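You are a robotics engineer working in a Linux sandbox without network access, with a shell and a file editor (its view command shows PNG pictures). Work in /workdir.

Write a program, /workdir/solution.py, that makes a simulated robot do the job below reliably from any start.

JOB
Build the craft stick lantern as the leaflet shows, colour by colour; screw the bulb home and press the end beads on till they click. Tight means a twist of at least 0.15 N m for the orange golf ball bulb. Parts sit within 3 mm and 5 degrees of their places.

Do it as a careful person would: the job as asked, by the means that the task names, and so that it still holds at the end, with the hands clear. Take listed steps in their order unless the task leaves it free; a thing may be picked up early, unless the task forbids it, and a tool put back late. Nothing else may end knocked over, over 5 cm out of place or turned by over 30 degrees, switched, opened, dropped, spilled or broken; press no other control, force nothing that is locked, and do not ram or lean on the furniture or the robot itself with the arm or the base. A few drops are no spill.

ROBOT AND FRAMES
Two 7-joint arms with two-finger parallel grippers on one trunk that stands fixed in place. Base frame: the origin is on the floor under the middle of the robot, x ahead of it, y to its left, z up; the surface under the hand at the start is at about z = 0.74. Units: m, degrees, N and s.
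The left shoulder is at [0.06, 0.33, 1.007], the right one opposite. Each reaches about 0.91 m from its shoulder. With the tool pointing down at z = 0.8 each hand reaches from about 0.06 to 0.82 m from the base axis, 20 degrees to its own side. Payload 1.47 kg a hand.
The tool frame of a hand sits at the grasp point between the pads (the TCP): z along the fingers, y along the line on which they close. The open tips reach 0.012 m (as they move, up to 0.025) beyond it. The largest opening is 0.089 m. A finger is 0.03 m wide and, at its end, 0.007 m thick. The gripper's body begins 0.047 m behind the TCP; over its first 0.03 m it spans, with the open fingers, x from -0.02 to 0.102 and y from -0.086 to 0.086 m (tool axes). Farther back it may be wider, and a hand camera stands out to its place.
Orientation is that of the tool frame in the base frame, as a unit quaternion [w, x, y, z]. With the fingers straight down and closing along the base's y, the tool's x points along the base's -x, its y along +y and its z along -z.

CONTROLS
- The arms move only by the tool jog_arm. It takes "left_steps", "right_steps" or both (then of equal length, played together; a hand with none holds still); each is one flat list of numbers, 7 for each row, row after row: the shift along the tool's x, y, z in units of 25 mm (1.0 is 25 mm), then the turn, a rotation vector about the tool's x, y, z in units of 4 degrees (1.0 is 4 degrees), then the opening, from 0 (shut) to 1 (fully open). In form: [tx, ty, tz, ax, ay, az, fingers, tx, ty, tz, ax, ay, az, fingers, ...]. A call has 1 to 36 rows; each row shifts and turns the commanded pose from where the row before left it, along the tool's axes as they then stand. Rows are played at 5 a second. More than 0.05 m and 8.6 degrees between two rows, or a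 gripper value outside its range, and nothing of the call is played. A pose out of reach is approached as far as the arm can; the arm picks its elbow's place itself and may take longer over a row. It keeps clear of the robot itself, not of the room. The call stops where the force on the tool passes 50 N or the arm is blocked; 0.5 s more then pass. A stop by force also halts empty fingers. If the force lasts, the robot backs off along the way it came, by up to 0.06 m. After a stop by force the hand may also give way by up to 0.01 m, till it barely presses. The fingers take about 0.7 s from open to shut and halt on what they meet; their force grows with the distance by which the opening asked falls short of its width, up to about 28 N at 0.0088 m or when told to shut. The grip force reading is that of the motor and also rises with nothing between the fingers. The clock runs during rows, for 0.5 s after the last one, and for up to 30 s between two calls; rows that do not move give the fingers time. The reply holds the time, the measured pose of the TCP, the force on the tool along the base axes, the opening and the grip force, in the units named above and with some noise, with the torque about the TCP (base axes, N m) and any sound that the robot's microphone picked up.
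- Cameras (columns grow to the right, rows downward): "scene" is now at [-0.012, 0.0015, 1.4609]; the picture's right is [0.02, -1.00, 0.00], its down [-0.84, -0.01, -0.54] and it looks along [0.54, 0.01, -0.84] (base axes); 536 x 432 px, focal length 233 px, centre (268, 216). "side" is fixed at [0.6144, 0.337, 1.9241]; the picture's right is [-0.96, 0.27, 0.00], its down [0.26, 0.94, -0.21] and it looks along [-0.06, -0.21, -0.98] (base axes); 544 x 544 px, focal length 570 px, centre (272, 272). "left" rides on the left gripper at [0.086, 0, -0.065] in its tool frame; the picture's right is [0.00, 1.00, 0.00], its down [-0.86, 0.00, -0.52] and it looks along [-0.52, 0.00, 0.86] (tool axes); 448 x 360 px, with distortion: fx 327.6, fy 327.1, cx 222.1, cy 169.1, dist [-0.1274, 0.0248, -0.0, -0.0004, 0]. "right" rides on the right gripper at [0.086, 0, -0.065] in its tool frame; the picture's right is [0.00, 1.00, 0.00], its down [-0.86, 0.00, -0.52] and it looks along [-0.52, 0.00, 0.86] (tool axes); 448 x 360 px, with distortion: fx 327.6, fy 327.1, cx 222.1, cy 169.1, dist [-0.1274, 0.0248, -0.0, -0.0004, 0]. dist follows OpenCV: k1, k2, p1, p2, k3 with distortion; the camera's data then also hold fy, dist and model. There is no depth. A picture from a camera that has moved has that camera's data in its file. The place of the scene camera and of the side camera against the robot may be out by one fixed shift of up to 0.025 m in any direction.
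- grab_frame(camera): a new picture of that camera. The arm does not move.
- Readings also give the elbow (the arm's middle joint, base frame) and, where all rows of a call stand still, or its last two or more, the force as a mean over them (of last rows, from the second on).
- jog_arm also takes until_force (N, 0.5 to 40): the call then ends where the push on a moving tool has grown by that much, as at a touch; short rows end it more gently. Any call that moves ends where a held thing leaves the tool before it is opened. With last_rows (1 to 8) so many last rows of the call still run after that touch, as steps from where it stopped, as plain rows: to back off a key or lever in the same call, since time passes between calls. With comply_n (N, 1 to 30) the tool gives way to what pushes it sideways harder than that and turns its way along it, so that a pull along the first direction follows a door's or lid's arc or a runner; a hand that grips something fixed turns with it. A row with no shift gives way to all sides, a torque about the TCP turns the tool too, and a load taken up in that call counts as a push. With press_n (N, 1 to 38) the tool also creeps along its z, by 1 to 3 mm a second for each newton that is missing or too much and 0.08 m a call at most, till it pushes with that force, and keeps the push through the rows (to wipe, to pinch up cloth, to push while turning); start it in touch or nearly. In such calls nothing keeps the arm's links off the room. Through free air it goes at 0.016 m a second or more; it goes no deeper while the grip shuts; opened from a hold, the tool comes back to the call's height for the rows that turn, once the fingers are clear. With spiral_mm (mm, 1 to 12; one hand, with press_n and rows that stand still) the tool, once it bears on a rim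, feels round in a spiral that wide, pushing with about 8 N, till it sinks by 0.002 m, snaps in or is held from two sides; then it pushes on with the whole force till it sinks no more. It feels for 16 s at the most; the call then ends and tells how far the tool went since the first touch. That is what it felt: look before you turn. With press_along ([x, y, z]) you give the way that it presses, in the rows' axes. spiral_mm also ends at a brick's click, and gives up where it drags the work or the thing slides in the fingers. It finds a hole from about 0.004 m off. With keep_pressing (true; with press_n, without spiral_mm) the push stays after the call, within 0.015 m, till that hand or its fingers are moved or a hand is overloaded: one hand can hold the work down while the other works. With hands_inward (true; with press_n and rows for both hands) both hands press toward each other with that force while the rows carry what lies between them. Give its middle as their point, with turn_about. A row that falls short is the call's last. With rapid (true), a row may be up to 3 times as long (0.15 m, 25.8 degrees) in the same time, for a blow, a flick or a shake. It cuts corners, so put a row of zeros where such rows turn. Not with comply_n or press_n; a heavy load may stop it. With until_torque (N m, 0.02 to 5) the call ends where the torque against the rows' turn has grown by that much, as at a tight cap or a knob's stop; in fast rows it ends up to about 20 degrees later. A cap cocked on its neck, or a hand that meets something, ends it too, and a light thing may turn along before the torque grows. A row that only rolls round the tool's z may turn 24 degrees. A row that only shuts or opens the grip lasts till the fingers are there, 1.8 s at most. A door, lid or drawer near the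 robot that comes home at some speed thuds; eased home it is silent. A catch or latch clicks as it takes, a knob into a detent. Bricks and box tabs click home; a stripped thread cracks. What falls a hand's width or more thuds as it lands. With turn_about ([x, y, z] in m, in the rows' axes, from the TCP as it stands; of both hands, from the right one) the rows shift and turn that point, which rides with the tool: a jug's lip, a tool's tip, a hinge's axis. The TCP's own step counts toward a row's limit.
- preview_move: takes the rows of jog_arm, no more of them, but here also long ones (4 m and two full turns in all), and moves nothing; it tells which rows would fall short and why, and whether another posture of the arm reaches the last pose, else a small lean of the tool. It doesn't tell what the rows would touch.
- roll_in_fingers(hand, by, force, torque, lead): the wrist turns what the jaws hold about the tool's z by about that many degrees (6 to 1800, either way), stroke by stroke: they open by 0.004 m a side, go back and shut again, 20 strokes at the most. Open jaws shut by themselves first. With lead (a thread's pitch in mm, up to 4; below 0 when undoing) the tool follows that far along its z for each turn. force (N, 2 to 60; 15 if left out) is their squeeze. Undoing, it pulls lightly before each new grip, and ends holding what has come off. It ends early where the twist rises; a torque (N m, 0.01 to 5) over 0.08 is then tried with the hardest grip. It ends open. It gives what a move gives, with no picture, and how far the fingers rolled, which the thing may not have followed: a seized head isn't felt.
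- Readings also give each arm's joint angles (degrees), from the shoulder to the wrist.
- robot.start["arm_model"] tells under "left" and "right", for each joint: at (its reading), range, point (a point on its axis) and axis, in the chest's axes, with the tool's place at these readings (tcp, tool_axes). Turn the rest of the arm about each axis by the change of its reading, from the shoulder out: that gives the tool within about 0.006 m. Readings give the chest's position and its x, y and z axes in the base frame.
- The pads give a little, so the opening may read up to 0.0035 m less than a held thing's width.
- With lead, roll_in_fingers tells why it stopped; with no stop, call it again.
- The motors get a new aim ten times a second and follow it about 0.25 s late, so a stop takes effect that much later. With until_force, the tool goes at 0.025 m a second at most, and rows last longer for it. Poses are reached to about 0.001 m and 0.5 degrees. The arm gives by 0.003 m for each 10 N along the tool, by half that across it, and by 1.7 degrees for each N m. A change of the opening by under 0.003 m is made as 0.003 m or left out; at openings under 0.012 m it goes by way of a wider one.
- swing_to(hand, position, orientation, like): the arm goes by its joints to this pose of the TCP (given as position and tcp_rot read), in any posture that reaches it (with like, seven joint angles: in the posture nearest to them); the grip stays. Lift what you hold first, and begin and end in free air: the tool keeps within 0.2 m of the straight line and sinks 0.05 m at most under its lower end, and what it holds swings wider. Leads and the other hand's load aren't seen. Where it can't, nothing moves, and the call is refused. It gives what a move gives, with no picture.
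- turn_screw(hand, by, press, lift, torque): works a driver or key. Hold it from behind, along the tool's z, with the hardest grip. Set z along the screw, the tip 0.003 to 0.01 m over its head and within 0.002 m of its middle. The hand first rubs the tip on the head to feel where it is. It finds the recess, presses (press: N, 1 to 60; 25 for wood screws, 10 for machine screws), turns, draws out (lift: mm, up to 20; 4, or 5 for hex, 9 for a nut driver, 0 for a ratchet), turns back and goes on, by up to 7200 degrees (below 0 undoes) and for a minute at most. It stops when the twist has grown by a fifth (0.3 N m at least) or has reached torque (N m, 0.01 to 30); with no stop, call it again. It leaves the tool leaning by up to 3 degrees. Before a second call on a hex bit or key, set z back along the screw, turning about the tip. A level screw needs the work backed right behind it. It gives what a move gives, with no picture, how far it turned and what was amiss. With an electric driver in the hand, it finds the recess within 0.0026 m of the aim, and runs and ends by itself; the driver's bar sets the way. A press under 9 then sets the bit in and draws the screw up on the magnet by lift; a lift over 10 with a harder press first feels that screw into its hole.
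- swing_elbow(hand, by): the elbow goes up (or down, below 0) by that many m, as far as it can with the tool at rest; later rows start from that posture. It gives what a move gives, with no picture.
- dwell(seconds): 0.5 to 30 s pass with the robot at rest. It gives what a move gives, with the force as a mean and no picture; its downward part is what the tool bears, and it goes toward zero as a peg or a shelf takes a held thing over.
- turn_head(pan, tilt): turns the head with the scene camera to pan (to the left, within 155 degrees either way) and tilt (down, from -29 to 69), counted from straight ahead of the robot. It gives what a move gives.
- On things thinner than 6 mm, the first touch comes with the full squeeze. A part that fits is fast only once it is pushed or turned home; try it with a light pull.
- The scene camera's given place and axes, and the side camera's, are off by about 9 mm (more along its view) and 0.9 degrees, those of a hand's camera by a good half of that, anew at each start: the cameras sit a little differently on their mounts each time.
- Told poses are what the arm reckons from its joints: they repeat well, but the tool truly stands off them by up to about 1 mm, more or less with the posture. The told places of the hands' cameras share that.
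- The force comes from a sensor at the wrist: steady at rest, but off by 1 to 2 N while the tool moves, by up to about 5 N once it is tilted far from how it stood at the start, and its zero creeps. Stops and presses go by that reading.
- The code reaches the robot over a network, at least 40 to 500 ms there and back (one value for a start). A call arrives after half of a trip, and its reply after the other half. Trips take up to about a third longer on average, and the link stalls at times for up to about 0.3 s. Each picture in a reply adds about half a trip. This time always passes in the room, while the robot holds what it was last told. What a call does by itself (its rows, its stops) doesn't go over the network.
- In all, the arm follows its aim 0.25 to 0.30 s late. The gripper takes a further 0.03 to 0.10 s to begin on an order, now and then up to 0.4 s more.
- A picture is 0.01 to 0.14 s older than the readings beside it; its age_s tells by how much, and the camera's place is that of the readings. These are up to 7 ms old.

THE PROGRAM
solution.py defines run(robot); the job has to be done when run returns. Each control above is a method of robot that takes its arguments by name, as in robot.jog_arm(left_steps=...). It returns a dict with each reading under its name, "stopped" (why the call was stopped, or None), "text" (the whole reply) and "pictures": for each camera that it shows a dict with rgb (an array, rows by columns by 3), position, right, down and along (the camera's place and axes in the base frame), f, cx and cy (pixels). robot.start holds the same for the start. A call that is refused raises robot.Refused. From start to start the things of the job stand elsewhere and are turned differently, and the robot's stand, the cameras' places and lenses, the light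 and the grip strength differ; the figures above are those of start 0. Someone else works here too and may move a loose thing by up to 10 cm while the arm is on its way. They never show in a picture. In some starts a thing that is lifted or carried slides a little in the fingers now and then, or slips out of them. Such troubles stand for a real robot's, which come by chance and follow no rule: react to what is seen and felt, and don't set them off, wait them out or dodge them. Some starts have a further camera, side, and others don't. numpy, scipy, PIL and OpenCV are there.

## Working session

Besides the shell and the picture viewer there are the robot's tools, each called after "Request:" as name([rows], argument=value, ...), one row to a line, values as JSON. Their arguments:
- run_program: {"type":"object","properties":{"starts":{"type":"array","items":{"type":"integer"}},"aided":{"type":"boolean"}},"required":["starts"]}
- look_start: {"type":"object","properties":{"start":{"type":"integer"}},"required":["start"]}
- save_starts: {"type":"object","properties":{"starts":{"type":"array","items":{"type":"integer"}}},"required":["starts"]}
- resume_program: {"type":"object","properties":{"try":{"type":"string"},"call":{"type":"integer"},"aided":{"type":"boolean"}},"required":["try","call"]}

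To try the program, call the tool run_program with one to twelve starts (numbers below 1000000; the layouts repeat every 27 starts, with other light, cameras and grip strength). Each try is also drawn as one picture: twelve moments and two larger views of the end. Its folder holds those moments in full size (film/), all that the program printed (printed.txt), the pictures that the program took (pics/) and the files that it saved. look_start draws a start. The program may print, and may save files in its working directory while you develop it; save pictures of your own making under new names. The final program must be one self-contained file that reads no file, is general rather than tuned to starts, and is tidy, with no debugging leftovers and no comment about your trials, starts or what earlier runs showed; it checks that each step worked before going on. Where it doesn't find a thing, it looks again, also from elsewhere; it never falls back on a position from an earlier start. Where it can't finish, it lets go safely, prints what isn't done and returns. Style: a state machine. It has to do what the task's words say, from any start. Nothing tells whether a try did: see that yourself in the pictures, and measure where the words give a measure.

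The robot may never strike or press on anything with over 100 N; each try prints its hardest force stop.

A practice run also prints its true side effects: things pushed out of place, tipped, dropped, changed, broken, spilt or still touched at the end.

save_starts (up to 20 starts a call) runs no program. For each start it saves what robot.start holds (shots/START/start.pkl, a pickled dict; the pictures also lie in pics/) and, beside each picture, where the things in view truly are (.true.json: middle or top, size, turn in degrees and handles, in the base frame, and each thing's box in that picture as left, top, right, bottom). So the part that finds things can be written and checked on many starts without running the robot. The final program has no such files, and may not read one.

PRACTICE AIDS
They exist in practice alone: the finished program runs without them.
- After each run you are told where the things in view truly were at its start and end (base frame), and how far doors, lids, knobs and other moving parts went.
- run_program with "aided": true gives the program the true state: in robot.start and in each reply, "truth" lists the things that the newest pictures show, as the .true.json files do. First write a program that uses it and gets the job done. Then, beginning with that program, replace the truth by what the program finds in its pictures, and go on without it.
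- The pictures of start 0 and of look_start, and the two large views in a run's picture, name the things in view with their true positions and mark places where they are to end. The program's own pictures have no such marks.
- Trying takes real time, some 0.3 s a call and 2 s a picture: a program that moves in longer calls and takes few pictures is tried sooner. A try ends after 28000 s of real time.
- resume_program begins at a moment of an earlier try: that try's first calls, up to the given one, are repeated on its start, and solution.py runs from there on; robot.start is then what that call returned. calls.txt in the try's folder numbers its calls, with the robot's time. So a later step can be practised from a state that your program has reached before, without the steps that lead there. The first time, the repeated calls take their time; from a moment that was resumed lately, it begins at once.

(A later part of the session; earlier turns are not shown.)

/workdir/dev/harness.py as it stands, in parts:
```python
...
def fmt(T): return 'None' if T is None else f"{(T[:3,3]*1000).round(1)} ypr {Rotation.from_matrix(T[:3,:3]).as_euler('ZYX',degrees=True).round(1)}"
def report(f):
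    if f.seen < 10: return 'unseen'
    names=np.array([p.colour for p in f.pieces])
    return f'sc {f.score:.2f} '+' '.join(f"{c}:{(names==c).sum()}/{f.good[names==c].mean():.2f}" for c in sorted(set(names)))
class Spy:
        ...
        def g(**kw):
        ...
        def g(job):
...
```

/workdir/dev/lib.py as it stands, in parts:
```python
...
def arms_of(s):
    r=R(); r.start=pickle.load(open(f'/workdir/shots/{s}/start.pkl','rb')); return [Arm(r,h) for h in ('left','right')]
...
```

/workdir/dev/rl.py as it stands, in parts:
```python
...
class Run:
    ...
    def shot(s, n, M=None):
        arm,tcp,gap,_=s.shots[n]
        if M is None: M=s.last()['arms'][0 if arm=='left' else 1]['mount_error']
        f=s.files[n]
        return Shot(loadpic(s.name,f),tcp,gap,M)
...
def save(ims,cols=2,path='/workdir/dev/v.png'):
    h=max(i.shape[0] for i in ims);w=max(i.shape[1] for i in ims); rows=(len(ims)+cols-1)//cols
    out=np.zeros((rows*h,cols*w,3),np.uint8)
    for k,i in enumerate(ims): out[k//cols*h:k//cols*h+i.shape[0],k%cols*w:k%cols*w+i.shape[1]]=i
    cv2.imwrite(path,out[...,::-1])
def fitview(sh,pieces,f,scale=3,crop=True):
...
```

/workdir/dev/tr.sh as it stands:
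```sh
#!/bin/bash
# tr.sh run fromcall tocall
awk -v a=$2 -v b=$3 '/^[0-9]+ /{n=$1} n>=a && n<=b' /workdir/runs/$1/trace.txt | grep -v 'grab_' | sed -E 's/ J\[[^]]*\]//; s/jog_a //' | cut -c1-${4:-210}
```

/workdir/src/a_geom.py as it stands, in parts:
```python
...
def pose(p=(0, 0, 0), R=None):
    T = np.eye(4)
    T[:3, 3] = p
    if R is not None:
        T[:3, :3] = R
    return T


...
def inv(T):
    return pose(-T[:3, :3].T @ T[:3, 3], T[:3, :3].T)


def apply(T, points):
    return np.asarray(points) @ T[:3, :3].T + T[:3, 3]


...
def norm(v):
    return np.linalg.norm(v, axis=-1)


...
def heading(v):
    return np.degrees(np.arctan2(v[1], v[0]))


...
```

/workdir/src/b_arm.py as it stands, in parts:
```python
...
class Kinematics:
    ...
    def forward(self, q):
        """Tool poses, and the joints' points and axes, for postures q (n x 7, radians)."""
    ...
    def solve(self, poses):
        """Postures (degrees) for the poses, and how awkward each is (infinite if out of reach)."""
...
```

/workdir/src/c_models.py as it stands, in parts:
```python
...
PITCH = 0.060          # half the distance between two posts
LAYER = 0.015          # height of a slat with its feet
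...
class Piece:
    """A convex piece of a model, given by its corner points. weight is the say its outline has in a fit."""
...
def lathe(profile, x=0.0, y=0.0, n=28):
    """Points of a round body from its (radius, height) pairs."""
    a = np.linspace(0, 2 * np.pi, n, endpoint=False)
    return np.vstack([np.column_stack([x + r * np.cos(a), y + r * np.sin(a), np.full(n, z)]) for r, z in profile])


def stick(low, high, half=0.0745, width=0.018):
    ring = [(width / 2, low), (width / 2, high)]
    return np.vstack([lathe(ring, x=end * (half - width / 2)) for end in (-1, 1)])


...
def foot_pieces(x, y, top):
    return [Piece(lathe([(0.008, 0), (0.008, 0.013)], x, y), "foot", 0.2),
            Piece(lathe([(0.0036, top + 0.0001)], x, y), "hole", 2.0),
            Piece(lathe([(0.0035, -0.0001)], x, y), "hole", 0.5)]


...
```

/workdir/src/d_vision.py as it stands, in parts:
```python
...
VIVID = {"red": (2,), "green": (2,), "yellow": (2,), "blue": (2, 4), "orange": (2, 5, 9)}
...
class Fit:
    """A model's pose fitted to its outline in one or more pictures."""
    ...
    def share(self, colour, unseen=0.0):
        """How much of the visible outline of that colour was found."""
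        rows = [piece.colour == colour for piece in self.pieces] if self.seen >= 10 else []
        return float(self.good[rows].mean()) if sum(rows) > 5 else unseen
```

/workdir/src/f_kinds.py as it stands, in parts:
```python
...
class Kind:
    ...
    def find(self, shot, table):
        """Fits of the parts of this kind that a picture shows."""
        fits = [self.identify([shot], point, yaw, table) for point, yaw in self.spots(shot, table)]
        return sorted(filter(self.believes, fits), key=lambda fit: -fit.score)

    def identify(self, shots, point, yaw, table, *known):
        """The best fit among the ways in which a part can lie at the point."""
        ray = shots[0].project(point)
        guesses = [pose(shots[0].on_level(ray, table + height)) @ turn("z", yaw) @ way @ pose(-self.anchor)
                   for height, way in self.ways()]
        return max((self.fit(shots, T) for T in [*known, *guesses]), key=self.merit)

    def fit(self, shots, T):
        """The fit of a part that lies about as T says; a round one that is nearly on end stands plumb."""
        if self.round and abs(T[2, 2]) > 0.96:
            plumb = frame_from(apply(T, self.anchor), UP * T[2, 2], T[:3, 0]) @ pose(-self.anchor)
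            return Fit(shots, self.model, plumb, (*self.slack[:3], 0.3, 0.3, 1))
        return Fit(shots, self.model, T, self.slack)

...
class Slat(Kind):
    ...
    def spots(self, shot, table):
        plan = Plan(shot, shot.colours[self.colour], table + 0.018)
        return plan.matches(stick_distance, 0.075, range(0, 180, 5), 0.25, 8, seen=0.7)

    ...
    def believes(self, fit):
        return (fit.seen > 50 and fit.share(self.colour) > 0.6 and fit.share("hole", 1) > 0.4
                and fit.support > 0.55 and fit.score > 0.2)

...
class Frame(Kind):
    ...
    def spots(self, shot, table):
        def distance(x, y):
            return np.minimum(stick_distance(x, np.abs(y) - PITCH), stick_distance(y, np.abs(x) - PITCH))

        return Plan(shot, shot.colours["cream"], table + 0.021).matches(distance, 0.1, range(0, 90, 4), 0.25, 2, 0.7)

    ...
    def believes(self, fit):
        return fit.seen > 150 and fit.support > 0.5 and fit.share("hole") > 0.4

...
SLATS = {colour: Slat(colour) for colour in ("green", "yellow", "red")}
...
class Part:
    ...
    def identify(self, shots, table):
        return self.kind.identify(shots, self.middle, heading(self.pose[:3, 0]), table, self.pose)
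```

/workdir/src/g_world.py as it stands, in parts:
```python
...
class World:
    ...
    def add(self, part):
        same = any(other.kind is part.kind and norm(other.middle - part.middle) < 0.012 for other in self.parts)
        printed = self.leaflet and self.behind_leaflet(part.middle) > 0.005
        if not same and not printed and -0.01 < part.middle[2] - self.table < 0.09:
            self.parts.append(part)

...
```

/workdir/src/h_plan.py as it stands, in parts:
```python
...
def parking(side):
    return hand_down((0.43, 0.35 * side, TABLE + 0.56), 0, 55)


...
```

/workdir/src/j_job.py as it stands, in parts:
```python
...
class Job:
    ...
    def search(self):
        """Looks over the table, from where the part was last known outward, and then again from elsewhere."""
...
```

```bash
cd /workdir
awk '/^[0-9]+ /{n=$1} n>=72 && n<=112' runs/020_start0/trace.txt | grep -v grab_ | sed -E 's/ F\[[^]]*\] T\[[^]]*\]//; s/jog_a //' | cut -c1-330
```

```text
72 right=1 t=136.2 r p[0.6354, -0.3679, 0.775] z[ 0.04 -0.01 -1.  ] g 0.0444 J[ -4  33   0 105  -1  39   7]
73 right=5 t=137.9 r p[0.6352, -0.368, 0.8246] z[ 0.04 -0.01 -1.  ] g 0.0444 J[ -4  28   0 104   0  45   6]
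74 right=1 t=138.8 r p[0.6351, -0.368, 0.8245] z[ 0.04 -0.01 -1.  ] g 0.0444 J[ -4  28   0 104  -1  45   6]
  held [-50.9   0.1  20.4] ypr [  -1.   -79.7 -179.7] world [ 585.8 -359.8  802. ] ypr [-9.1 77.2 -0.3] rel [-359.8 -240.8   61.1] ypr [-75.1  77.3   0. ]
== route bulb call 75 t 138.8 tries 0
  choice 7.6 [370.9 230.2 773.9] ypr [ 149.2   -4.7 -180. ]
== set_down bulb call 75 t 138.8 tries 0
76 right=4 t=141.9 r p[0.6347, -0.368, 0.924] z[ 0.04 -0.01 -1.  ] g 0.0444 J[-4 20  0 98  0 59  6]
77 swing  t=144.7 r p[0.3707, 0.2301, 0.9548] z[-0.07  0.05 -1.  ] g 0.0444 J[ 57  35   3  70   3  74 -90]
78 right=7 t=146.9 r p[0.3702, 0.2304, 0.8141] z[-0.07  0.04 -1.  ] g 0.0444 J[ 56  42   4  82   2  56 -91]
79 right=10 until=3 t=149.9 r p[0.3702, 0.2303, 0.776] z[-0.07  0.04 -1.  ] g 0.0444 J[ 57  46   3  82   3  52 -91] STOP stopped in row 10 (right hand): the force on the tool changed by as much as was asked; the commanded pose now lies on the row's line, as far along as the tool got
80 right=1 t=151.0 r p[0.3702, 0.2304, 0.7761] z[-0.07  0.04 -1.  ] g 0.0548 J[ 57  46   3  82   3  52 -91]
81 right=5 t=152.7 r p[0.3705, 0.2299, 0.8262] z[-0.07  0.04 -1.  ] g 0.0548 J[ 57  42   4  81   2  57 -91]
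== inspect bulb call 81 t 152.7 tries 1
82 right=1 t=154.2 r p[0.3706, 0.2301, 0.8264] z[-0.07  0.04 -1.  ] g 0.0696 J[ 57  42   4  81   3  57 -91]
83 right=4 t=155.9 r p[0.3662, 0.2308, 0.889] z[-0.16  0.11 -0.98] g 0.0696 J[ 52  37   7  79   7  64 -94]
84 right=1 t=156.8 r p[0.3661, 0.2309, 0.8889] z[-0.16  0.11 -0.98] g 0.0696 J[ 52  37   7  78   7  64 -94]
86 swing  t=161.0 r p[0.4273, 0.2387, 0.8778] z[-0.35  0.15 -0.92] g 0.0696 J[ 48  56   4  48  18  83 -12]
87 right=1 t=161.9 r p[0.4271, 0.2389, 0.8785] z[-0.35  0.15 -0.92] g 0.0696 J[ 48  56   4  48  18  83 -13]
89 swing  t=165.9 r p[0.3721, 0.1668, 0.8993] z[ 0.2   0.48 -0.86] g 0.0696 J[ 54  12   4 126  19  11  56]
90 right=2 t=167.0 r p[0.3729, 0.167, 0.8693] z[ 0.2   0.47 -0.86] g 0.0696 J[ 52  16   7 127  22   7  53]
91 right=1 t=167.9 r p[0.3729, 0.1671, 0.8698] z[ 0.2   0.47 -0.86] g 0.0696 J[ 52  16   7 127  22   7  53]
  part [414.5 206.9 752. ] ypr [150.8  79.    2.5] axis [-0.83  0.52  0.19]
== pick bulb call 92 t 167.9 tries 1
  pickplan [0.372 0.234 0.762] 1.3 right True [ 0.73 -0.45 -0.52]
93 right=1 t=171.0 r p[0.3726, 0.1668, 0.8988] z[ 0.2   0.47 -0.86] g 0.0696 J[ 54  12   4 126  19  11  56]
94 swing_to REFUSED it found no way there; nothing moved
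95 right=16 t=174.0 r p[0.2969, 0.1683, 0.8028] z[ 0.32 -0.24 -0.92] g 0.0696 J[ 84  34 -13 101 -18  56 102] | right hand out of reach, approached as far as the arm can: row 11 (row 11: the arm would meet the other arm; short by 0.004 m and 4.0 degrees)
!! pick the right arm did not get through: out of reach
== recover bulb call 95 t 174.0 tries 2
96 right=1 t=175.0 r p[0.2965, 0.1685, 0.8029] z[ 0.32 -0.24 -0.92] g 0.0696 J[ 84  34 -13 101 -18  56 102]
== choose bulb call 97 t 175.0 tries 2
== inspect bulb call 97 t 175.0 tries 2
98 right=1 t=177.1 r p[0.296, 0.1677, 0.8318] z[ 0.32 -0.24 -0.92] g 0.0696 J[ 84  31 -13 100 -18  59 101]
99 swing_to REFUSED it found no way there; nothing moved
100 right=8 t=180.0 r p[0.321, 0.2102, 0.861] z[ 0.45 -0.09 -0.89] g 0.0696 J[ 46  35  34  96 -52  65 110] | right hand out of reach, approached as far as the arm can: row 6 (row 6: the arm would meet the other arm; short by 0.01 m and 3.0 degrees)
!! inspect the right arm did not get through: out of reach
== recover bulb call 100 t 180.0 tries 3
101 right=1 t=181.0 r p[0.321, 0.21, 0.8609] z[ 0.45 -0.09 -0.89] g 0.0696 J[ 46  35  34  96 -52  65 110]
== choose bulb call 102 t 181.0 tries 3
== inspect bulb call 102 t 181.0 tries 3
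103 swing_to REFUSED it found no way there; nothing moved
104 right=8 t=185.5 r p[0.3372, 0.2539, 0.8804] z[ 0.45 -0.26 -0.85] g 0.0696 J[ 55  52  37  64 -57  89 124]
105 right=1 t=186.4 r p[0.3372, 0.2539, 0.8807] z[ 0.45 -0.26 -0.85] g 0.0696 J[ 55  52  37  64 -57  89 124]
107 swing  t=190.2 r p[0.3989, 0.1965, 0.8793] z[-0.14  0.11 -0.98] g 0.0696 J[ 52  35   2  84  10  61 115]
108 right=1 t=191.1 r p[0.3993, 0.1965, 0.8796] z[-0.14  0.11 -0.99] g 0.0696 J[ 52  35   2  84  10  62 115]
110 right=2 t=193.9 r p[0.3664, 0.1455, 0.8799] z[-0.13  0.11 -0.99] g 0.0696 J[ 52  23   3 102  11  55 114]
111 swing_to REFUSED it found no way there; nothing moved
112 right=16 t=197.0 r p[0.3333, 0.2191, 0.8346] z[ 0.37 -0.29 -0.88] g 0.0696 J[ 71  44   2  77 -29  72  85] | right hand out of reach, approached as far as the arm can: row 11 (row 11: the arm would meet the other arm; short by 0.007 m and 5.0 degrees)
!! inspect the right arm did not get through: out of reach
== recover bulb call 112 t 197.0 tries 4
```

```bash
cd /workdir && grep -ohE "\(row [0-9]+: [^;)]*|REFUSED.*" runs/020*/trace.txt | sed -E 's/row [0-9]+: //' | sort | uniq -c | sort -rn; cd dev; cat > t23.py <<'E'
from rl import *
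import re
def skeleton(arm,q):
    tool,pts,_=arm.kin.forward(np.radians([q])); p=pts[0]; T=tool[0]
    return dict(sh=p[1],el=p[3],wr=p[5],fl=T[:3,3]-0.25*T[:3,2],tcp=T[:3,3],cam=apply(T,(0.086,0,-0.1)))
def segs(s): 
    return {n:np.linspace(s[a],s[b],12) for n,(a,b) in dict(up=('sh','el'),fore=('el','wr'),wrist=('wr','fl'),hand=('fl','tcp')).items()}
seen=set()
for f in sorted(glob.glob('/workdir/runs/020*/trace.txt')):
    s=int(f.split('start')[1].split('/')[0]); arms=dict(zip('lr',arms_of(s))); J={}
    for l in open(f):
        m=re.search(r' ([lr]) p\[.*J\[([^\]]*)\]',l)
        if not m: continue
        J[m[1]]=np.array(m[2].split(),float)
        if 'out of reach' in l and len(J)==2:
            h=m[1]; o='l' if h=='r' else 'r'; A,B=skeleton(arms[h],J[h]),skeleton(arms[o],J[o]); a,b=segs(A),segs(B)
            d=sorted((norm(a[i][:,None]-b[j]).min(),i,j) for i in a for j in b)
            key=(s,h,tuple((J[h]/10).round()))
            if key in seen: continue
            seen.add(key)
            print(s,l.split()[0],h,J[h].astype(int),re.search(r'\(row \d+: ([^;]*)',l)[1][-24:],[(round(x,3),i,j) for x,i,j in d[:2]])
print({k:v.round(3) for k,v in skeleton(arms['l'],arms['l'].kin.solve([parking(1)])[0][0]).items()}); print(arms['l'].kin.points.round(3), arms['l'].kin.range)
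E
python t23.py | sed 's/np.float64//g'
```

```text
     41 (the arm is stretched
     35 (the arm would meet the other arm
     30 REFUSED it found no way there; nothing moved
0 95 r [ 84  34 -13 101 -18  56 102] would meet the other arm [((0.176), 'hand', 'up'), ((0.176), 'wrist', 'up')]
0 100 r [ 46  35  34  96 -52  65 110] would meet the other arm [((0.161), 'hand', 'up'), ((0.161), 'wrist', 'up')]
0 112 r [ 71  44   2  77 -29  72  85] would meet the other arm [((0.187), 'wrist', 'up'), ((0.187), 'hand', 'up')]
0 120 r [ 74  39  -1  82 -30  61  50] would meet the other arm [((0.166), 'hand', 'up'), ((0.166), 'wrist', 'up')]
0 130 r [ 66  25   5 108 -52  40  40] would meet the other arm [((0.173), 'hand', 'up'), ((0.173), 'wrist', 'up')]
0 145 r [ 45  64  59  64 -81 101 -50] would meet the other arm [((0.179), 'hand', 'up'), ((0.179), 'wrist', 'up')]
0 160 r [ 53  57  39  63 -65  92 -46] would meet the other arm [((0.183), 'wrist', 'up'), ((0.184), 'hand', 'up')]
0 162 r [ 50  62  45  63 -72  93 -45] would meet the other arm [((0.186), 'hand', 'up'), ((0.186), 'wrist', 'up')]
0 178 r [ 78  38  -4 103  -4  14 -46] would meet the other arm [((0.173), 'hand', 'up'), ((0.173), 'wrist', 'up')]
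0 195 r [ 77  50  -9  68 -27  75 116] would meet the other arm [((0.197), 'fore', 'up'), ((0.198), 'wrist', 'up')]
0 197 r [ 78  52  -9  69 -27  72 118] would meet the other arm [((0.188), 'wrist', 'up'), ((0.19), 'hand', 'up')]
0 214 r [ 42  68  67  64 -87 104 120] would meet the other arm [((0.185), 'hand', 'up'), ((0.185), 'wrist', 'up')]
12 121 r [ 92  41 -17  87 -36  81 113] would meet the other arm [((0.12), 'hand', 'up'), ((0.12), 'wrist', 'up')]
12 728 r [ 37  32  53  91 -53  80 110] would meet the other arm [((0.116), 'hand', 'up'), ((0.116), 'wrist', 'up')]
12 739 r [ 74  38  -1  81 -24  72  92] would meet the other arm [((0.172), 'wrist', 'up'), ((0.174), 'hand', 'up')]
2 687 r [ -5  75  23  20  65 137  -4] the arm is stretched [((0.128), 'hand', 'hand'), ((0.295), 'fore', 'hand')]
2 689 r [ -5  74  24  20  64 136  -4] the arm is stretched [((0.13), 'hand', 'hand'), ((0.294), 'fore', 'hand')]
2 711 r [ -4  74  21  20  67 138  -4] the arm is stretched [((0.126), 'hand', 'hand'), ((0.294), 'fore', 'hand')]
2 712 r [ -4  75  21  19  67 138  -4] the arm is stretched [((0.126), 'hand', 'hand'), ((0.295), 'fore', 'hand')]
2 724 r [ -5  75  26  20  62 137  -4] the arm is stretched [((0.126), 'hand', 'hand'), ((0.296), 'fore', 'hand')]
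2 725 r [ -5  74  26  20  62 137  -4] the arm is stretched [((0.128), 'hand', 'hand'), ((0.296), 'fore', 'hand')]
2 747 r [ -5  72  21  23  66 137  -6] the arm is stretched [((0.13), 'hand', 'hand'), ((0.3), 'fore', 'hand')]
2 772 r [ -6  75  28  20  60 136  -4] the arm is stretched [((0.132), 'hand', 'hand'), ((0.301), 'fore', 'hand')]
2 773 r [ -6  74  28  20  60 136  -4] the arm is stretched [((0.135), 'hand', 'hand'), ((0.301), 'fore', 'hand')]
5 97 r [ 82  46 -14  75 -21  74  99] would meet the other arm [((0.178), 'wrist', 'up'), ((0.178), 'fore', 'up')]
5 102 r [ 48  53  45  70 -61  93 120] would meet the other arm [((0.17), 'hand', 'up'), ((0.17), 'wrist', 'up')]
5 113 r [ 74  36  -2  86 -26  60  55] would meet the other arm [((0.169), 'hand', 'up'), ((0.169), 'wrist', 'up')]
5 126 r [ 77  37  -6  88 -26  59 -68] would meet the other arm [((0.169), 'hand', 'up'), ((0.169), 'wrist', 'up')]
5 149 r [ 53  49  35  71 -51  83  99] would meet the other arm [((0.166), 'hand', 'up'), ((0.166), 'wrist', 'up')]
7 481 l [ -5  74  20  21  67 138  -5] the arm is stretched [((0.134), 'hand', 'hand'), ((0.305), 'fore', 'hand')]
7 482 l [ -5  75  22  19  66 138  -4] the arm is stretched [((0.135), 'hand', 'hand'), ((0.304), 'fore', 'hand')]
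{'sh': array([0.06 , 0.33 , 1.007]), 'el': array([-0.134,  0.323,  1.233]), 'wr': array([0.184, 0.344, 1.379]), 'fl': array([0.225, 0.35 , 1.443]), 'tcp': array([0.43, 0.35, 1.3 ]), 'cam': array([0.397, 0.35 , 1.428])}
[[0.06  0.33  1.007]
 [0.06  0.33  1.007]
 [0.016 0.366 1.295]
 [0.062 0.343 1.305]
 [0.371 0.184 1.256]
 [0.371 0.184 1.256]
 [0.438 0.148 1.159]] [[-175.  175.]
 [-116.  118.]
 [-175.  175.]
 [  -3.  181.]
 [-175.  175.]
 [ -95.  178.]
 [-175.  175.]]
```

```bash
cd /workdir/dev && (dev=1; ./tr.sh 020_start14 455 474 150 | grep -v "swing\|right=\|left=" ; ./tr.sh 020_start12 585 632 150 | grep -v "swing\|right=\|left=" ); cat > t24.py <<'E'
from rl import *
r=Run('020_start14'); q=Run('020_start12')
a=[n for n in sorted(r.shots) if 455<n<475]; b=[n for n in sorted(q.shots) if 590<n<632]
print(a,b)
save([r.shot(n).rgb.astype(np.uint8) for n in a[-4:]]+[q.shot(n).rgb.astype(np.uint8) for n in b[-4:]],4)
E
python t24.py
```

```text
456 left_=1 t=722.2 l p[0.776, 0.3607, 0.7799] z[ 0.17  0.06 -0.98] F[0.5, 0.3, 0.4] T[-0.05, 0.07, 0.01] g 0.018
457 left_=5 t=723.9 l p[0.776, 0.3608, 0.8251] z[ 0.17  0.06 -0.98] F[0.1, 0.1, 0.0] T[-0.02, 0.04, 0.01] g 0.0 STOP stopped in row 5 (left hand): the
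!! pick the left hand did not get through: stopped in row 5 (left hand): the held thing left the tool; the commanded pose is now the measured one
== recover yellow slat call 457 t 723.9 tries 1
458 left_=1 t=725.0 l p[0.7763, 0.3608, 0.8249] z[ 0.17  0.06 -0.98] F[0.3, 0.1, 0.3] T[-0.02, 0.06, 0.01] g 0.0259
459 left_=1 t=726.2 l p[0.7763, 0.3608, 0.8249] z[ 0.17  0.06 -0.98] F[0.2, 0.1, 0.3] T[-0.01, 0.05, 0.01] g 0.07
460 left_=1 t=727.1 l p[0.7763, 0.3608, 0.8249] z[ 0.17  0.06 -0.98] F[0.2, 0.3, 0.2] T[-0.05, 0.05, 0.0] g 0.07
== search yellow slat call 461 t 727.1 tries 1
463 left_=1 t=732.1 l p[0.7299, 0.2733, 0.9956] z[ 0.17 -0.24 -0.95] F[-0.2, 0.4, 0.0] T[-0.06, -0.03, 0.0] g 0.07
== choose yellow slat call 464 t 732.1 tries 1
== inspect yellow slat call 464 t 732.1 tries 1
466 left_=1 t=735.7 l p[0.7957, 0.3409, 0.9021] z[ 0.26 -0.45 -0.86] F[-0.3, 0.3, 0.1] T[-0.03, -0.02, 0.0] g 0.07
469 left_=1 t=739.2 l p[0.779, 0.2534, 0.8896] z[ 0.13  0.1  -0.99] F[0.4, 0.3, 0.3] T[-0.05, 0.08, 0.01] g 0.07
  part [828.9 302.6 750.6] ypr [ 68.7  -0.1 -95.1] axis [-0.93  0.36 -0.09]
== choose yellow slat call 470 t 739.2 tries 1.5
== search yellow slat call 470 t 739.2 tries 1.5
472 left_=1 t=743.1 l p[0.7691, 0.2688, 0.996] z[ 0.18 -0.24 -0.95] F[-0.2, 0.3, 0.1] T[-0.05, -0.02, 0.0] g 0.07
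== choose yellow slat call 473 t 743.1 tries 1.5
== inspect yellow slat call 473 t 743.1 tries 1.5
  held [61.8  0.7 14.4] ypr [0.  0.1 0.7] world [529.   56.6 807.5] ypr [ -15.1    0.2 -175.7] rel [ 147.2 -108.2   66.8] ypr [-127.3    0.2 -175.7]
== route yellow slat call 593 t 1000.1 tries 0
  choice 7.4 [ 541.7   22.8 1040.2] ypr [-50.   0.  90.]
== hand_over yellow slat call 593 t 1000.1 tries 0
!! hand_over the right arm did not get through: stopped (right hand): the held thing left the tool; the commanded pose is now the measured one
== recover yellow slat call 594 t 1003.5 tries 1
== choose yellow slat call 598 t 1007.4 tries 1
== inspect yellow slat call 598 t 1007.4 tries 1
  part [552.3 143.2 753.6] ypr [125.4   1.1 -96.3] axis [-0.81 -0.58 -0.11]
== choose yellow slat call 601 t 1012.1 tries 1.5
== inspect yellow slat call 601 t 1012.1 tries 1.5
  part [531.1 119.4 756.7] ypr [125.7   0.4  96.8] axis [ 0.81  0.58 -0.12]
== choose yellow slat call 607 t 1020.0 tries 2.0
== search yellow slat call 607 t 1020.0 tries 2.0
== choose yellow slat call 616 t 1033.0 tries 2.0
== inspect yellow slat call 616 t 1033.0 tries 2.0
!! inspect the pictures of the yellow slat do not agree
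== recover yellow slat call 622 t 1041.7 tries 3.0
== choose yellow slat call 624 t 1043.8 tries 3.0
== inspect yellow slat call 624 t 1043.8 tries 3.0
  part [535.9 118.5 752. ] ypr [125.1   1.8  92.8] axis [ 0.82  0.57 -0.05]
== choose yellow slat call 627 t 1047.7 tries 3.5
== search yellow slat call 627 t 1047.7 tries 3.5
== choose yellow slat call 630 t 1051.8 tries 3.5
== inspect yellow slat call 630 t 1051.8 tries 3.5
[461, 464, 467, 470, 473] [593, 598, 601, 604, 607, 610, 613, 616, 619, 622, 624, 627, 630]
```

View /workdir/dev/v.png

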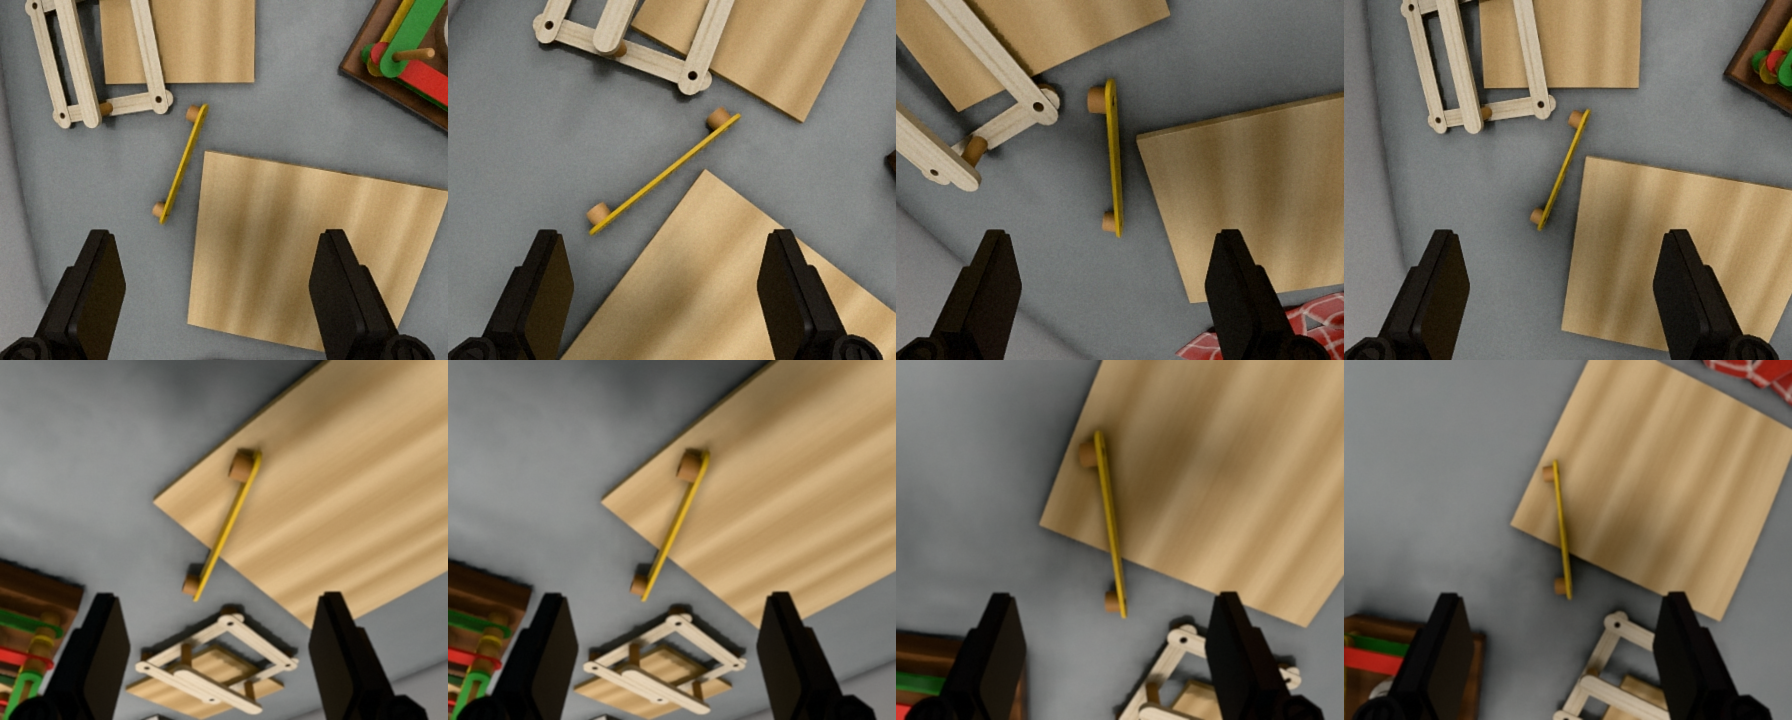

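```bash
cd /workdir/dev && cat > t25.py <<'E'
from rl import *
r=Run('020_start14'); q=Run('020_start12')
K=SLATS['yellow']; ims=[]
for run,ns,T in ((r,(464,467,470,473),None),(q,(598,601,604,607,610,619,622,624,627,630),None)):
    if run is r: T=pose((0.8289,0.3026,0.7506),Rotation.from_euler('ZYX',[68.7,-0.1,-95.1],degrees=True).as_matrix())
    else:
        shots=[run.shot(n) for n in (604,619,627,630)]
        f=K.identify(shots,np.array([0.545,0.125,0.755]),125,0.74); T=f.pose; print(fmt(T),report(f))
    for n in ns:
        sh=run.shot(n); f=K.fit([sh],T); g=K.identify([sh],apply(T,K.anchor),heading(T[:3,0]),0.74)
        found=K.find(sh,0.74)
        print(n,K.believes(f),round(f.score,2),round(f.support,2),report(f),'| id',K.believes(g),round(g.score,2),g.pose[:3,2].round(1),'found',[x.pose[:3,2].round(1) for x in found], len(K.spots(sh,0.74)))
        if n in (467,470,619,622,627,604): ims.append(fitview(sh,K.model,f,4))
save(ims,6)
E
python t25.py; cat ../src/e_find.py | head -75
```

```text
464 True 0.3 0.9 foot:23/0.52/-0.29 hole:24/1.00/-0.20 yellow:85/0.98/-0.04 | id True 0.29 [-0.9  0.4 -0.1] found [array([-0.9,  0.4, -0.1])] 1
467 True 0.53 0.9 foot:50/0.70/-0.54 hole:24/0.83/+0.37 yellow:116/1.00/-0.01 | id True 0.52 [-0.9  0.4 -0.1] found [array([-0.9,  0.4, -0.1])] 1
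470 False 0.14 0.34 foot:36/0.56/-0.01 hole:24/0.71/+0.29 yellow:103/0.18/+0.65 | id False 0.28 [ 0.9 -0.4 -0.2] found [] 1
473 True 0.39 0.91 foot:36/0.75/-0.59 hole:24/0.92/+0.35 yellow:73/0.99/+0.26 | id True 0.39 [-0.9  0.4 -0.1] found [array([-0.9,  0.4, -0.1])] 1
[531.1 119.6 757.6] ypr [125.65  -0.04  96.95] foot:186/0.58/-0.38 hole:96/0.42/+0.49 yellow:423/0.95/+0.04
598 True 0.38 0.85 foot:73/0.58/-0.28 hole:24/0.71/-0.32 yellow:149/1.00/-0.40 | id False 0.45 [-0.8 -0.6 -0.1] found [] 2
601 True 0.44 0.81 foot:50/0.54/-0.34 hole:24/0.46/+0.85 yellow:117/0.99/+0.00 | id True 0.44 [ 0.8  0.6 -0.1] found [array([ 0.8,  0.6, -0.1])] 1
604 True 0.45 0.82 foot:50/0.56/-0.45 hole:24/0.50/+0.54 yellow:117/0.99/-0.02 | id True 0.44 [ 0.8  0.6 -0.1] found [array([ 0.8,  0.6, -0.1])] 1
607 False 0.15 0.45 foot:33/0.48/+0.26 hole:24/0.62/-0.06 yellow:108/0.41/+0.09 | id False 0.21 [-0.8 -0.6 -0.1] found [] 1
610 False 0.19 0.72 foot:28/0.64/-0.02 hole:24/0.92/-0.18 yellow:86/0.69/-0.09 | id False 0.22 [ 0. -0.  1.] found [] 3
619 False 0.41 0.78 foot:49/0.49/+0.13 hole:24/0.38/+0.67 yellow:117/0.99/+0.00 | id True 0.4 [ 0.8  0.6 -0.1] found [array([ 0.8,  0.6, -0.1]), array([ 0.8,  0.6, -0.1])] 2
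622 False 0.28 0.6 foot:48/0.67/+0.09 hole:24/0.62/+0.04 yellow:97/0.57/-0.15 | id True 0.31 [ 0.8  0.6 -0. ] found [array([ 0.8,  0.6, -0. ])] 1
624 False 0.28 0.61 foot:47/0.66/+0.06 hole:24/0.67/+0.29 yellow:98/0.57/-0.14 | id True 0.31 [ 0.8  0.6 -0. ] found [array([ 0.8,  0.6, -0. ])] 1
627 False 0.29 0.75 foot:52/0.44/-0.41 hole:24/0.29/+0.88 yellow:112/0.99/+0.11 | id False 0.28 [ 0.8  0.6 -0.1] found [] 1
630 True 0.34 0.76 foot:35/0.69/+0.27 hole:24/0.50/+0.09 yellow:81/0.86/+0.05 | id True 0.32 [ 0.8  0.6 -0.1] found [array([ 0.8,  0.6, -0.1])] 1


# ---------------------------------------------------------------- finding things in a picture

TABLE = 0.74           # rough height of the table; the pictures refine it
BOARD = 0.008          # thickness of the boards that most parts lie on
CELL = 0.002


class Plan:
    """A colour of a picture redrawn as a plan of the level z."""

    def __init__(self, shot, image, z):
        h, w = shot.size
        rim = shot.on_level([(0, 0), (w / 2, 0), (w, 0), (0, h), (w / 2, h), (w, h)], z)[:, :2]
        self.low = np.maximum(rim.min(0), shot.eye[:2] - 0.45)
        high = np.maximum(np.minimum(rim.max(0), shot.eye[:2] + 0.45), self.low + 0.05)
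        x, y = np.meshgrid(np.arange(self.low[0], high[0], CELL), np.arange(self.low[1], high[1], CELL))
        self.points = np.stack([x, y, np.full_like(x, z)], -1)
        pixels = shot.project(self.points)
        self.seen = (shot.inside(pixels) & (sample(shot.hidden.astype(np.float32), pixels) < 0.5)).astype(np.float32)
        self.value = sample(image.astype(np.float32), pixels) * self.seen

    def matches(self, distance, radius, yaws, least, count, seen=0.6, apart_by=0.012):
        """Where a shape stands out from its surroundings: (point, yaw); distance(x, y) is below 0 within it."""
        n = int(radius / CELL) + 5
        x, y = np.meshgrid(*[np.arange(-n, n + 1) * CELL] * 2)
        best, best_yaw = np.zeros_like(self.value), np.zeros_like(self.value)
        for yaw in yaws if self.value.sum() > 10 else ():
            c, s = np.cos(np.radians(yaw)), np.sin(np.radians(yaw))
            d = distance(c * x + s * y, c * y - s * x)
            body, band = ((k / k.sum()).astype(np.float32) for k in (d < -0.001, (d > 0.002) & (d < 0.009)))
            cover, both = (cv2.filter2D(image, -1, kernel, borderType=cv2.BORDER_CONSTANT)
                           for image, kernel in ((self.seen, body), (self.value, body - band)))
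            score = np.where(cover > seen, both / np.sqrt(np.maximum(cover, seen)), 0)
            best_yaw[score > best] = yaw
            best = np.maximum(best, score)
        peaks = np.argwhere((best > least) & (best == ndimage.maximum_filter(best, 2 * int(apart_by / CELL) + 1)))
        peaks = sorted(map(tuple, peaks), key=lambda cell: -best[cell])[:count]
        return [(self.points[cell], float(best_yaw[cell])) for cell in peaks]


def stick_distance(x, y):
    return np.hypot(np.maximum(np.abs(x) - 0.065, 0), y) - 0.009


def round_blobs(shot, colour, radius, z):
    """The middles of patches of a colour that are about as wide as a ball of that radius at height z."""
    mask = ndimage.binary_fill_holes(shot.colours[colour] > 0.5)
    depth = cv2.GaussianBlur(cv2.distanceTransform(np.pad(mask, 1).astype(np.uint8), cv2.DIST_L2, 5), (0, 0), 1)
    labels, count = ndimage.label(mask)
    for row, column in ndimage.maximum_position(depth[1:-1, 1:-1], labels, range(1, count + 1)):
        distance = shot.rays(shot.on_level((column, row), z))[1]
        size = (depth[row + 1, column + 1] + 0.8) * distance / shot.focal[0]
        area = np.sum(labels == labels[row, column]) * (distance / shot.focal[0]) ** 2
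        if 0.65 * radius < size < 1.4 * radius and area < 8 * radius ** 2 and not shot.hidden[row, column]:
            yield shot.on_level((column, row), z)


def plate_spots(shot, table):
    """Rough poses of the bare base, by its brown plate."""
    def distance(x, y):
        return np.maximum(np.abs(x), np.abs(y)) - 0.08

    plan = Plan(shot, shot.colours["brown"], table + PLATE_TOP)
    return [pose(point - UP * PLATE_TOP) @ turn("z", yaw)
            for point, yaw in plan.matches(distance, 0.115, range(0, 90, 4), 0.3, 2, seen=0.65)]


def calibrate(sightings):
    """How the camera sits on its mount, from the holes of slats seen from several sides: (shot, pose) pairs."""
    ends = np.array([(-PITCH, 0, LAYER), (PITCH, 0, LAYER)])
    slats, seen = [], []
    for shot, T in sightings:
        holes = apply(T, ends)
```

View /workdir/dev/v.png

```text
read_image /workdir/dev/v.png failed: ret.returncode=1, ret.stderr=b'convert: the picture is 5544x897 pixels; each side may be at most 4096\n'
```

```bash
cd /workdir/dev && sed -i 's/^save(ims,6)/save([cv2.resize(i,None,fx=0.9,fy=0.9,interpolation=cv2.INTER_AREA)[:, :330] for i in (ims[1],ims[4])],2)/' t25.py && python t25.py > /dev/null
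```

```text
(no output)
```

View /workdir/dev/v.png

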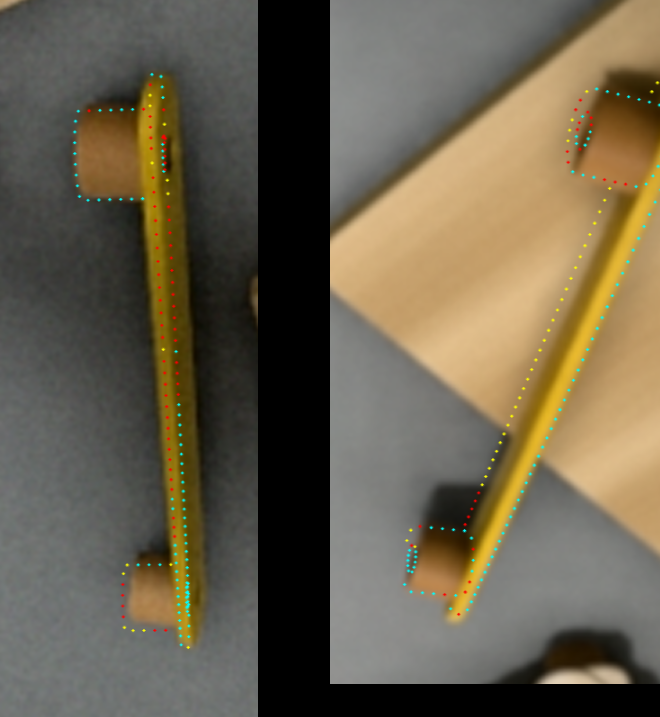

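```bash
cd /workdir/dev && cat > t26.py <<'E'
from rl import *
r=Run('020_start14'); q=Run('020_start12')
K=SLATS['yellow']
T1=pose((0.8289,0.3026,0.7506),Rotation.from_euler('ZYX',[68.7,-0.1,-95.1],degrees=True).as_matrix())
T2=pose((0.5311,0.1196,0.7576),Rotation.from_euler('ZYX',[125.65,0,96.95],degrees=True).as_matrix())
sets=[([r.shot(n) for n in (464,467,470,473)],T1),([q.shot(n) for n in (598,601,607,610,622,627,630)],T2)]
for name in ('yellow','green','red'): VIVID[name]=(1,2)
for th in (1.5,2,2.5,3,3.5):
  for w in (18,):
    low=LAYER-th/1000
    model=[Piece(stick(low,LAYER,width=w/1000),'yellow',0.5)]+[Piece(lathe([(0.008,0),(0.008,low)],x,0),'foot',0.2) for x in (-PITCH,PITCH)]
    for shots,T in sets:
        f=Fit(shots,model,T,K.slack); f=Fit(shots,model,f.pose,K.slack,(3,2,2))
        print(th,w,round(f.score,3),report(f),fmt(f.pose))
E
python t26.py
```

```text
1.5 18 0.376 foot:150/0.35/-0.21 yellow:386/0.94/+0.18 [828.2 300.5 758.5] ypr [ 68.66   0.11 -94.74]
1.5 18 0.303 foot:281/0.28/-0.20 yellow:808/0.73/-0.03 [531.  119.9 760.2] ypr [125.67  -0.26  86.  ]
2 18 0.397 foot:138/0.50/-0.43 yellow:410/0.94/-0.01 [827.9 300.5 756. ] ypr [ 68.68  -0.95 -93.37]
2 18 0.261 foot:330/0.49/-0.36 yellow:763/0.77/+0.34 [530.6 119.8 759.2] ypr [125.54  -0.2   94.72]
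2.5 18 0.446 foot:131/0.63/-0.43 yellow:406/0.77/+0.02 [828.1 301.5 752.4] ypr [ 68.66  -0.36 -91.73]
2.5 18 0.301 foot:303/0.62/-0.11 yellow:782/0.75/+0.20 [530.9 120.  757.8] ypr [125.64  -0.23  92.38]
3 18 0.473 foot:124/0.93/-0.27 yellow:403/0.77/-0.01 [828.3 302.8 749.1] ypr [ 68.64  -0.02 -90.76]
3 18 0.326 foot:277/0.64/+0.09 yellow:799/0.73/+0.00 [531.1 120.2 756.9] ypr [125.63  -0.22  92.09]
3.5 18 0.47 foot:107/0.86/+0.05 yellow:417/0.74/-0.08 [828.2 303.6 746.7] ypr [ 68.64  -0.03 -89.15]
3.5 18 0.311 foot:273/0.64/+0.13 yellow:800/0.69/-0.18 [531.3 120.4 756.1] ypr [125.59  -0.26  92.01]
```

```bash
cd /workdir/dev && cat > t27.py <<'E'
from rl import *
for name in ('yellow','green','red'): VIVID[name]=(1,2)
def model(c,th,r,w=18):
    low=LAYER-th/1000
    ps=[Piece(stick(low,LAYER,width=w/1000),c,0.5)]
    for x in (-PITCH,PITCH): ps+=[Piece(lathe([(r/1000,0),(r/1000,low)],x,0),'foot',0.2)]+foot_pieces(x,0,LAYER)[1:2]
    return ps
sets=[]
for name in ('020_start3','020_start26','020_start8'):
    r=Run(name); prev=None
    for (n0,s0,d0),(n1,s1,d1) in zip(r.snaps,r.snaps[1:]):
        if s0=='inspect' and s1=='pick' and 'slat' in d1['part'][0]:
            sets.append(([r.shot(n) for n in r.shots if n0<n<=n1],d1['part'][1],d1['part'][0].split()[0]))
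sets=sets[::2]; print(len(sets))
for th,rad,w in ((1.5,8,18),(3,8,18),(3,8.5,18),(3,9,18),(3,8,17.5)):
    out=[]
    for shots,T,c in sets:
        f=Fit(shots,model(c,th,rad,w),T,SLATS[c].slack,(4,3,2,2)); names=np.array([p.colour for p in f.pieces])
        out.append([f.score,f.share(c),f.share('foot'),f.share('hole'),np.median(f.misses[(names==c)&f.good]),np.median(f.misses[(names=='foot')&f.good]),*np.abs((inv(T)@f.pose)[:3,3]*1000)])
    print(th,rad,w,np.nanmean(out,0).round(2))
r=Run('020_start14'); T1=pose((0.8283,0.3028,0.7491),Rotation.from_euler('ZYX',[68.7,-0.1,-91],degrees=True).as_matrix())
sh=[r.shot(n) for n in (464,467,470,473)]
for rad in (7.5,8,8.5,9):
    f=Fit(sh,model('yellow',3,rad),T1,SLATS['red'].slack,(4,3,2,2)); print(rad,round(f.score,3),report(f),fmt(f.pose))
E
python t27.py
```

```text
20
1.5 8 18 [ 0.55  0.98  0.72  0.99 -0.01 -0.15  0.01  0.11  0.02]
3 8 18 [ 0.5   0.91  0.72  0.98  0.07 -0.08  0.03  0.14  0.1 ]
3 8.5 18 [0.5  0.92 0.74 0.98 0.07 0.37 0.03 0.13 0.1 ]
3 9 18 [0.49 0.92 0.51 0.98 0.08 0.64 0.03 0.14 0.1 ]
3 8 17.5 [ 0.5   0.96  0.69  0.97 -0.08 -0.29  0.05  0.15  0.23]
7.5 0.452 foot:119/0.87/-0.15 hole:72/0.62/+0.10 yellow:392/0.79/-0.09 [828.3 302.6 749.6] ypr [ 68.56  -0.02 -90.76]
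8 0.443 foot:109/0.93/-0.35 hole:96/0.66/+0.09 yellow:408/0.77/-0.01 [828.2 303.  748.7] ypr [ 68.64  -0.09 -89.14]
8.5 0.436 foot:114/0.79/-0.46 hole:96/0.65/+0.08 yellow:408/0.77/-0.01 [828.3 303.  748.4] ypr [ 68.65  -0.34 -89.06]
9 0.422 foot:115/0.60/-0.57 hole:96/0.66/+0.07 yellow:408/0.78/-0.02 [828.3 303.2 748.4] ypr [ 68.65  -0.42 -89.06]
numpy/_core/fromnumeric.py:3860: RuntimeWarning: Mean of empty slice.
  return _methods._mean(a, axis=axis, dtype=dtype,
numpy/_core/_methods.py:144: RuntimeWarning: invalid value encountered in scalar divide
  ret = ret.dtype.type(ret / rcount)
```

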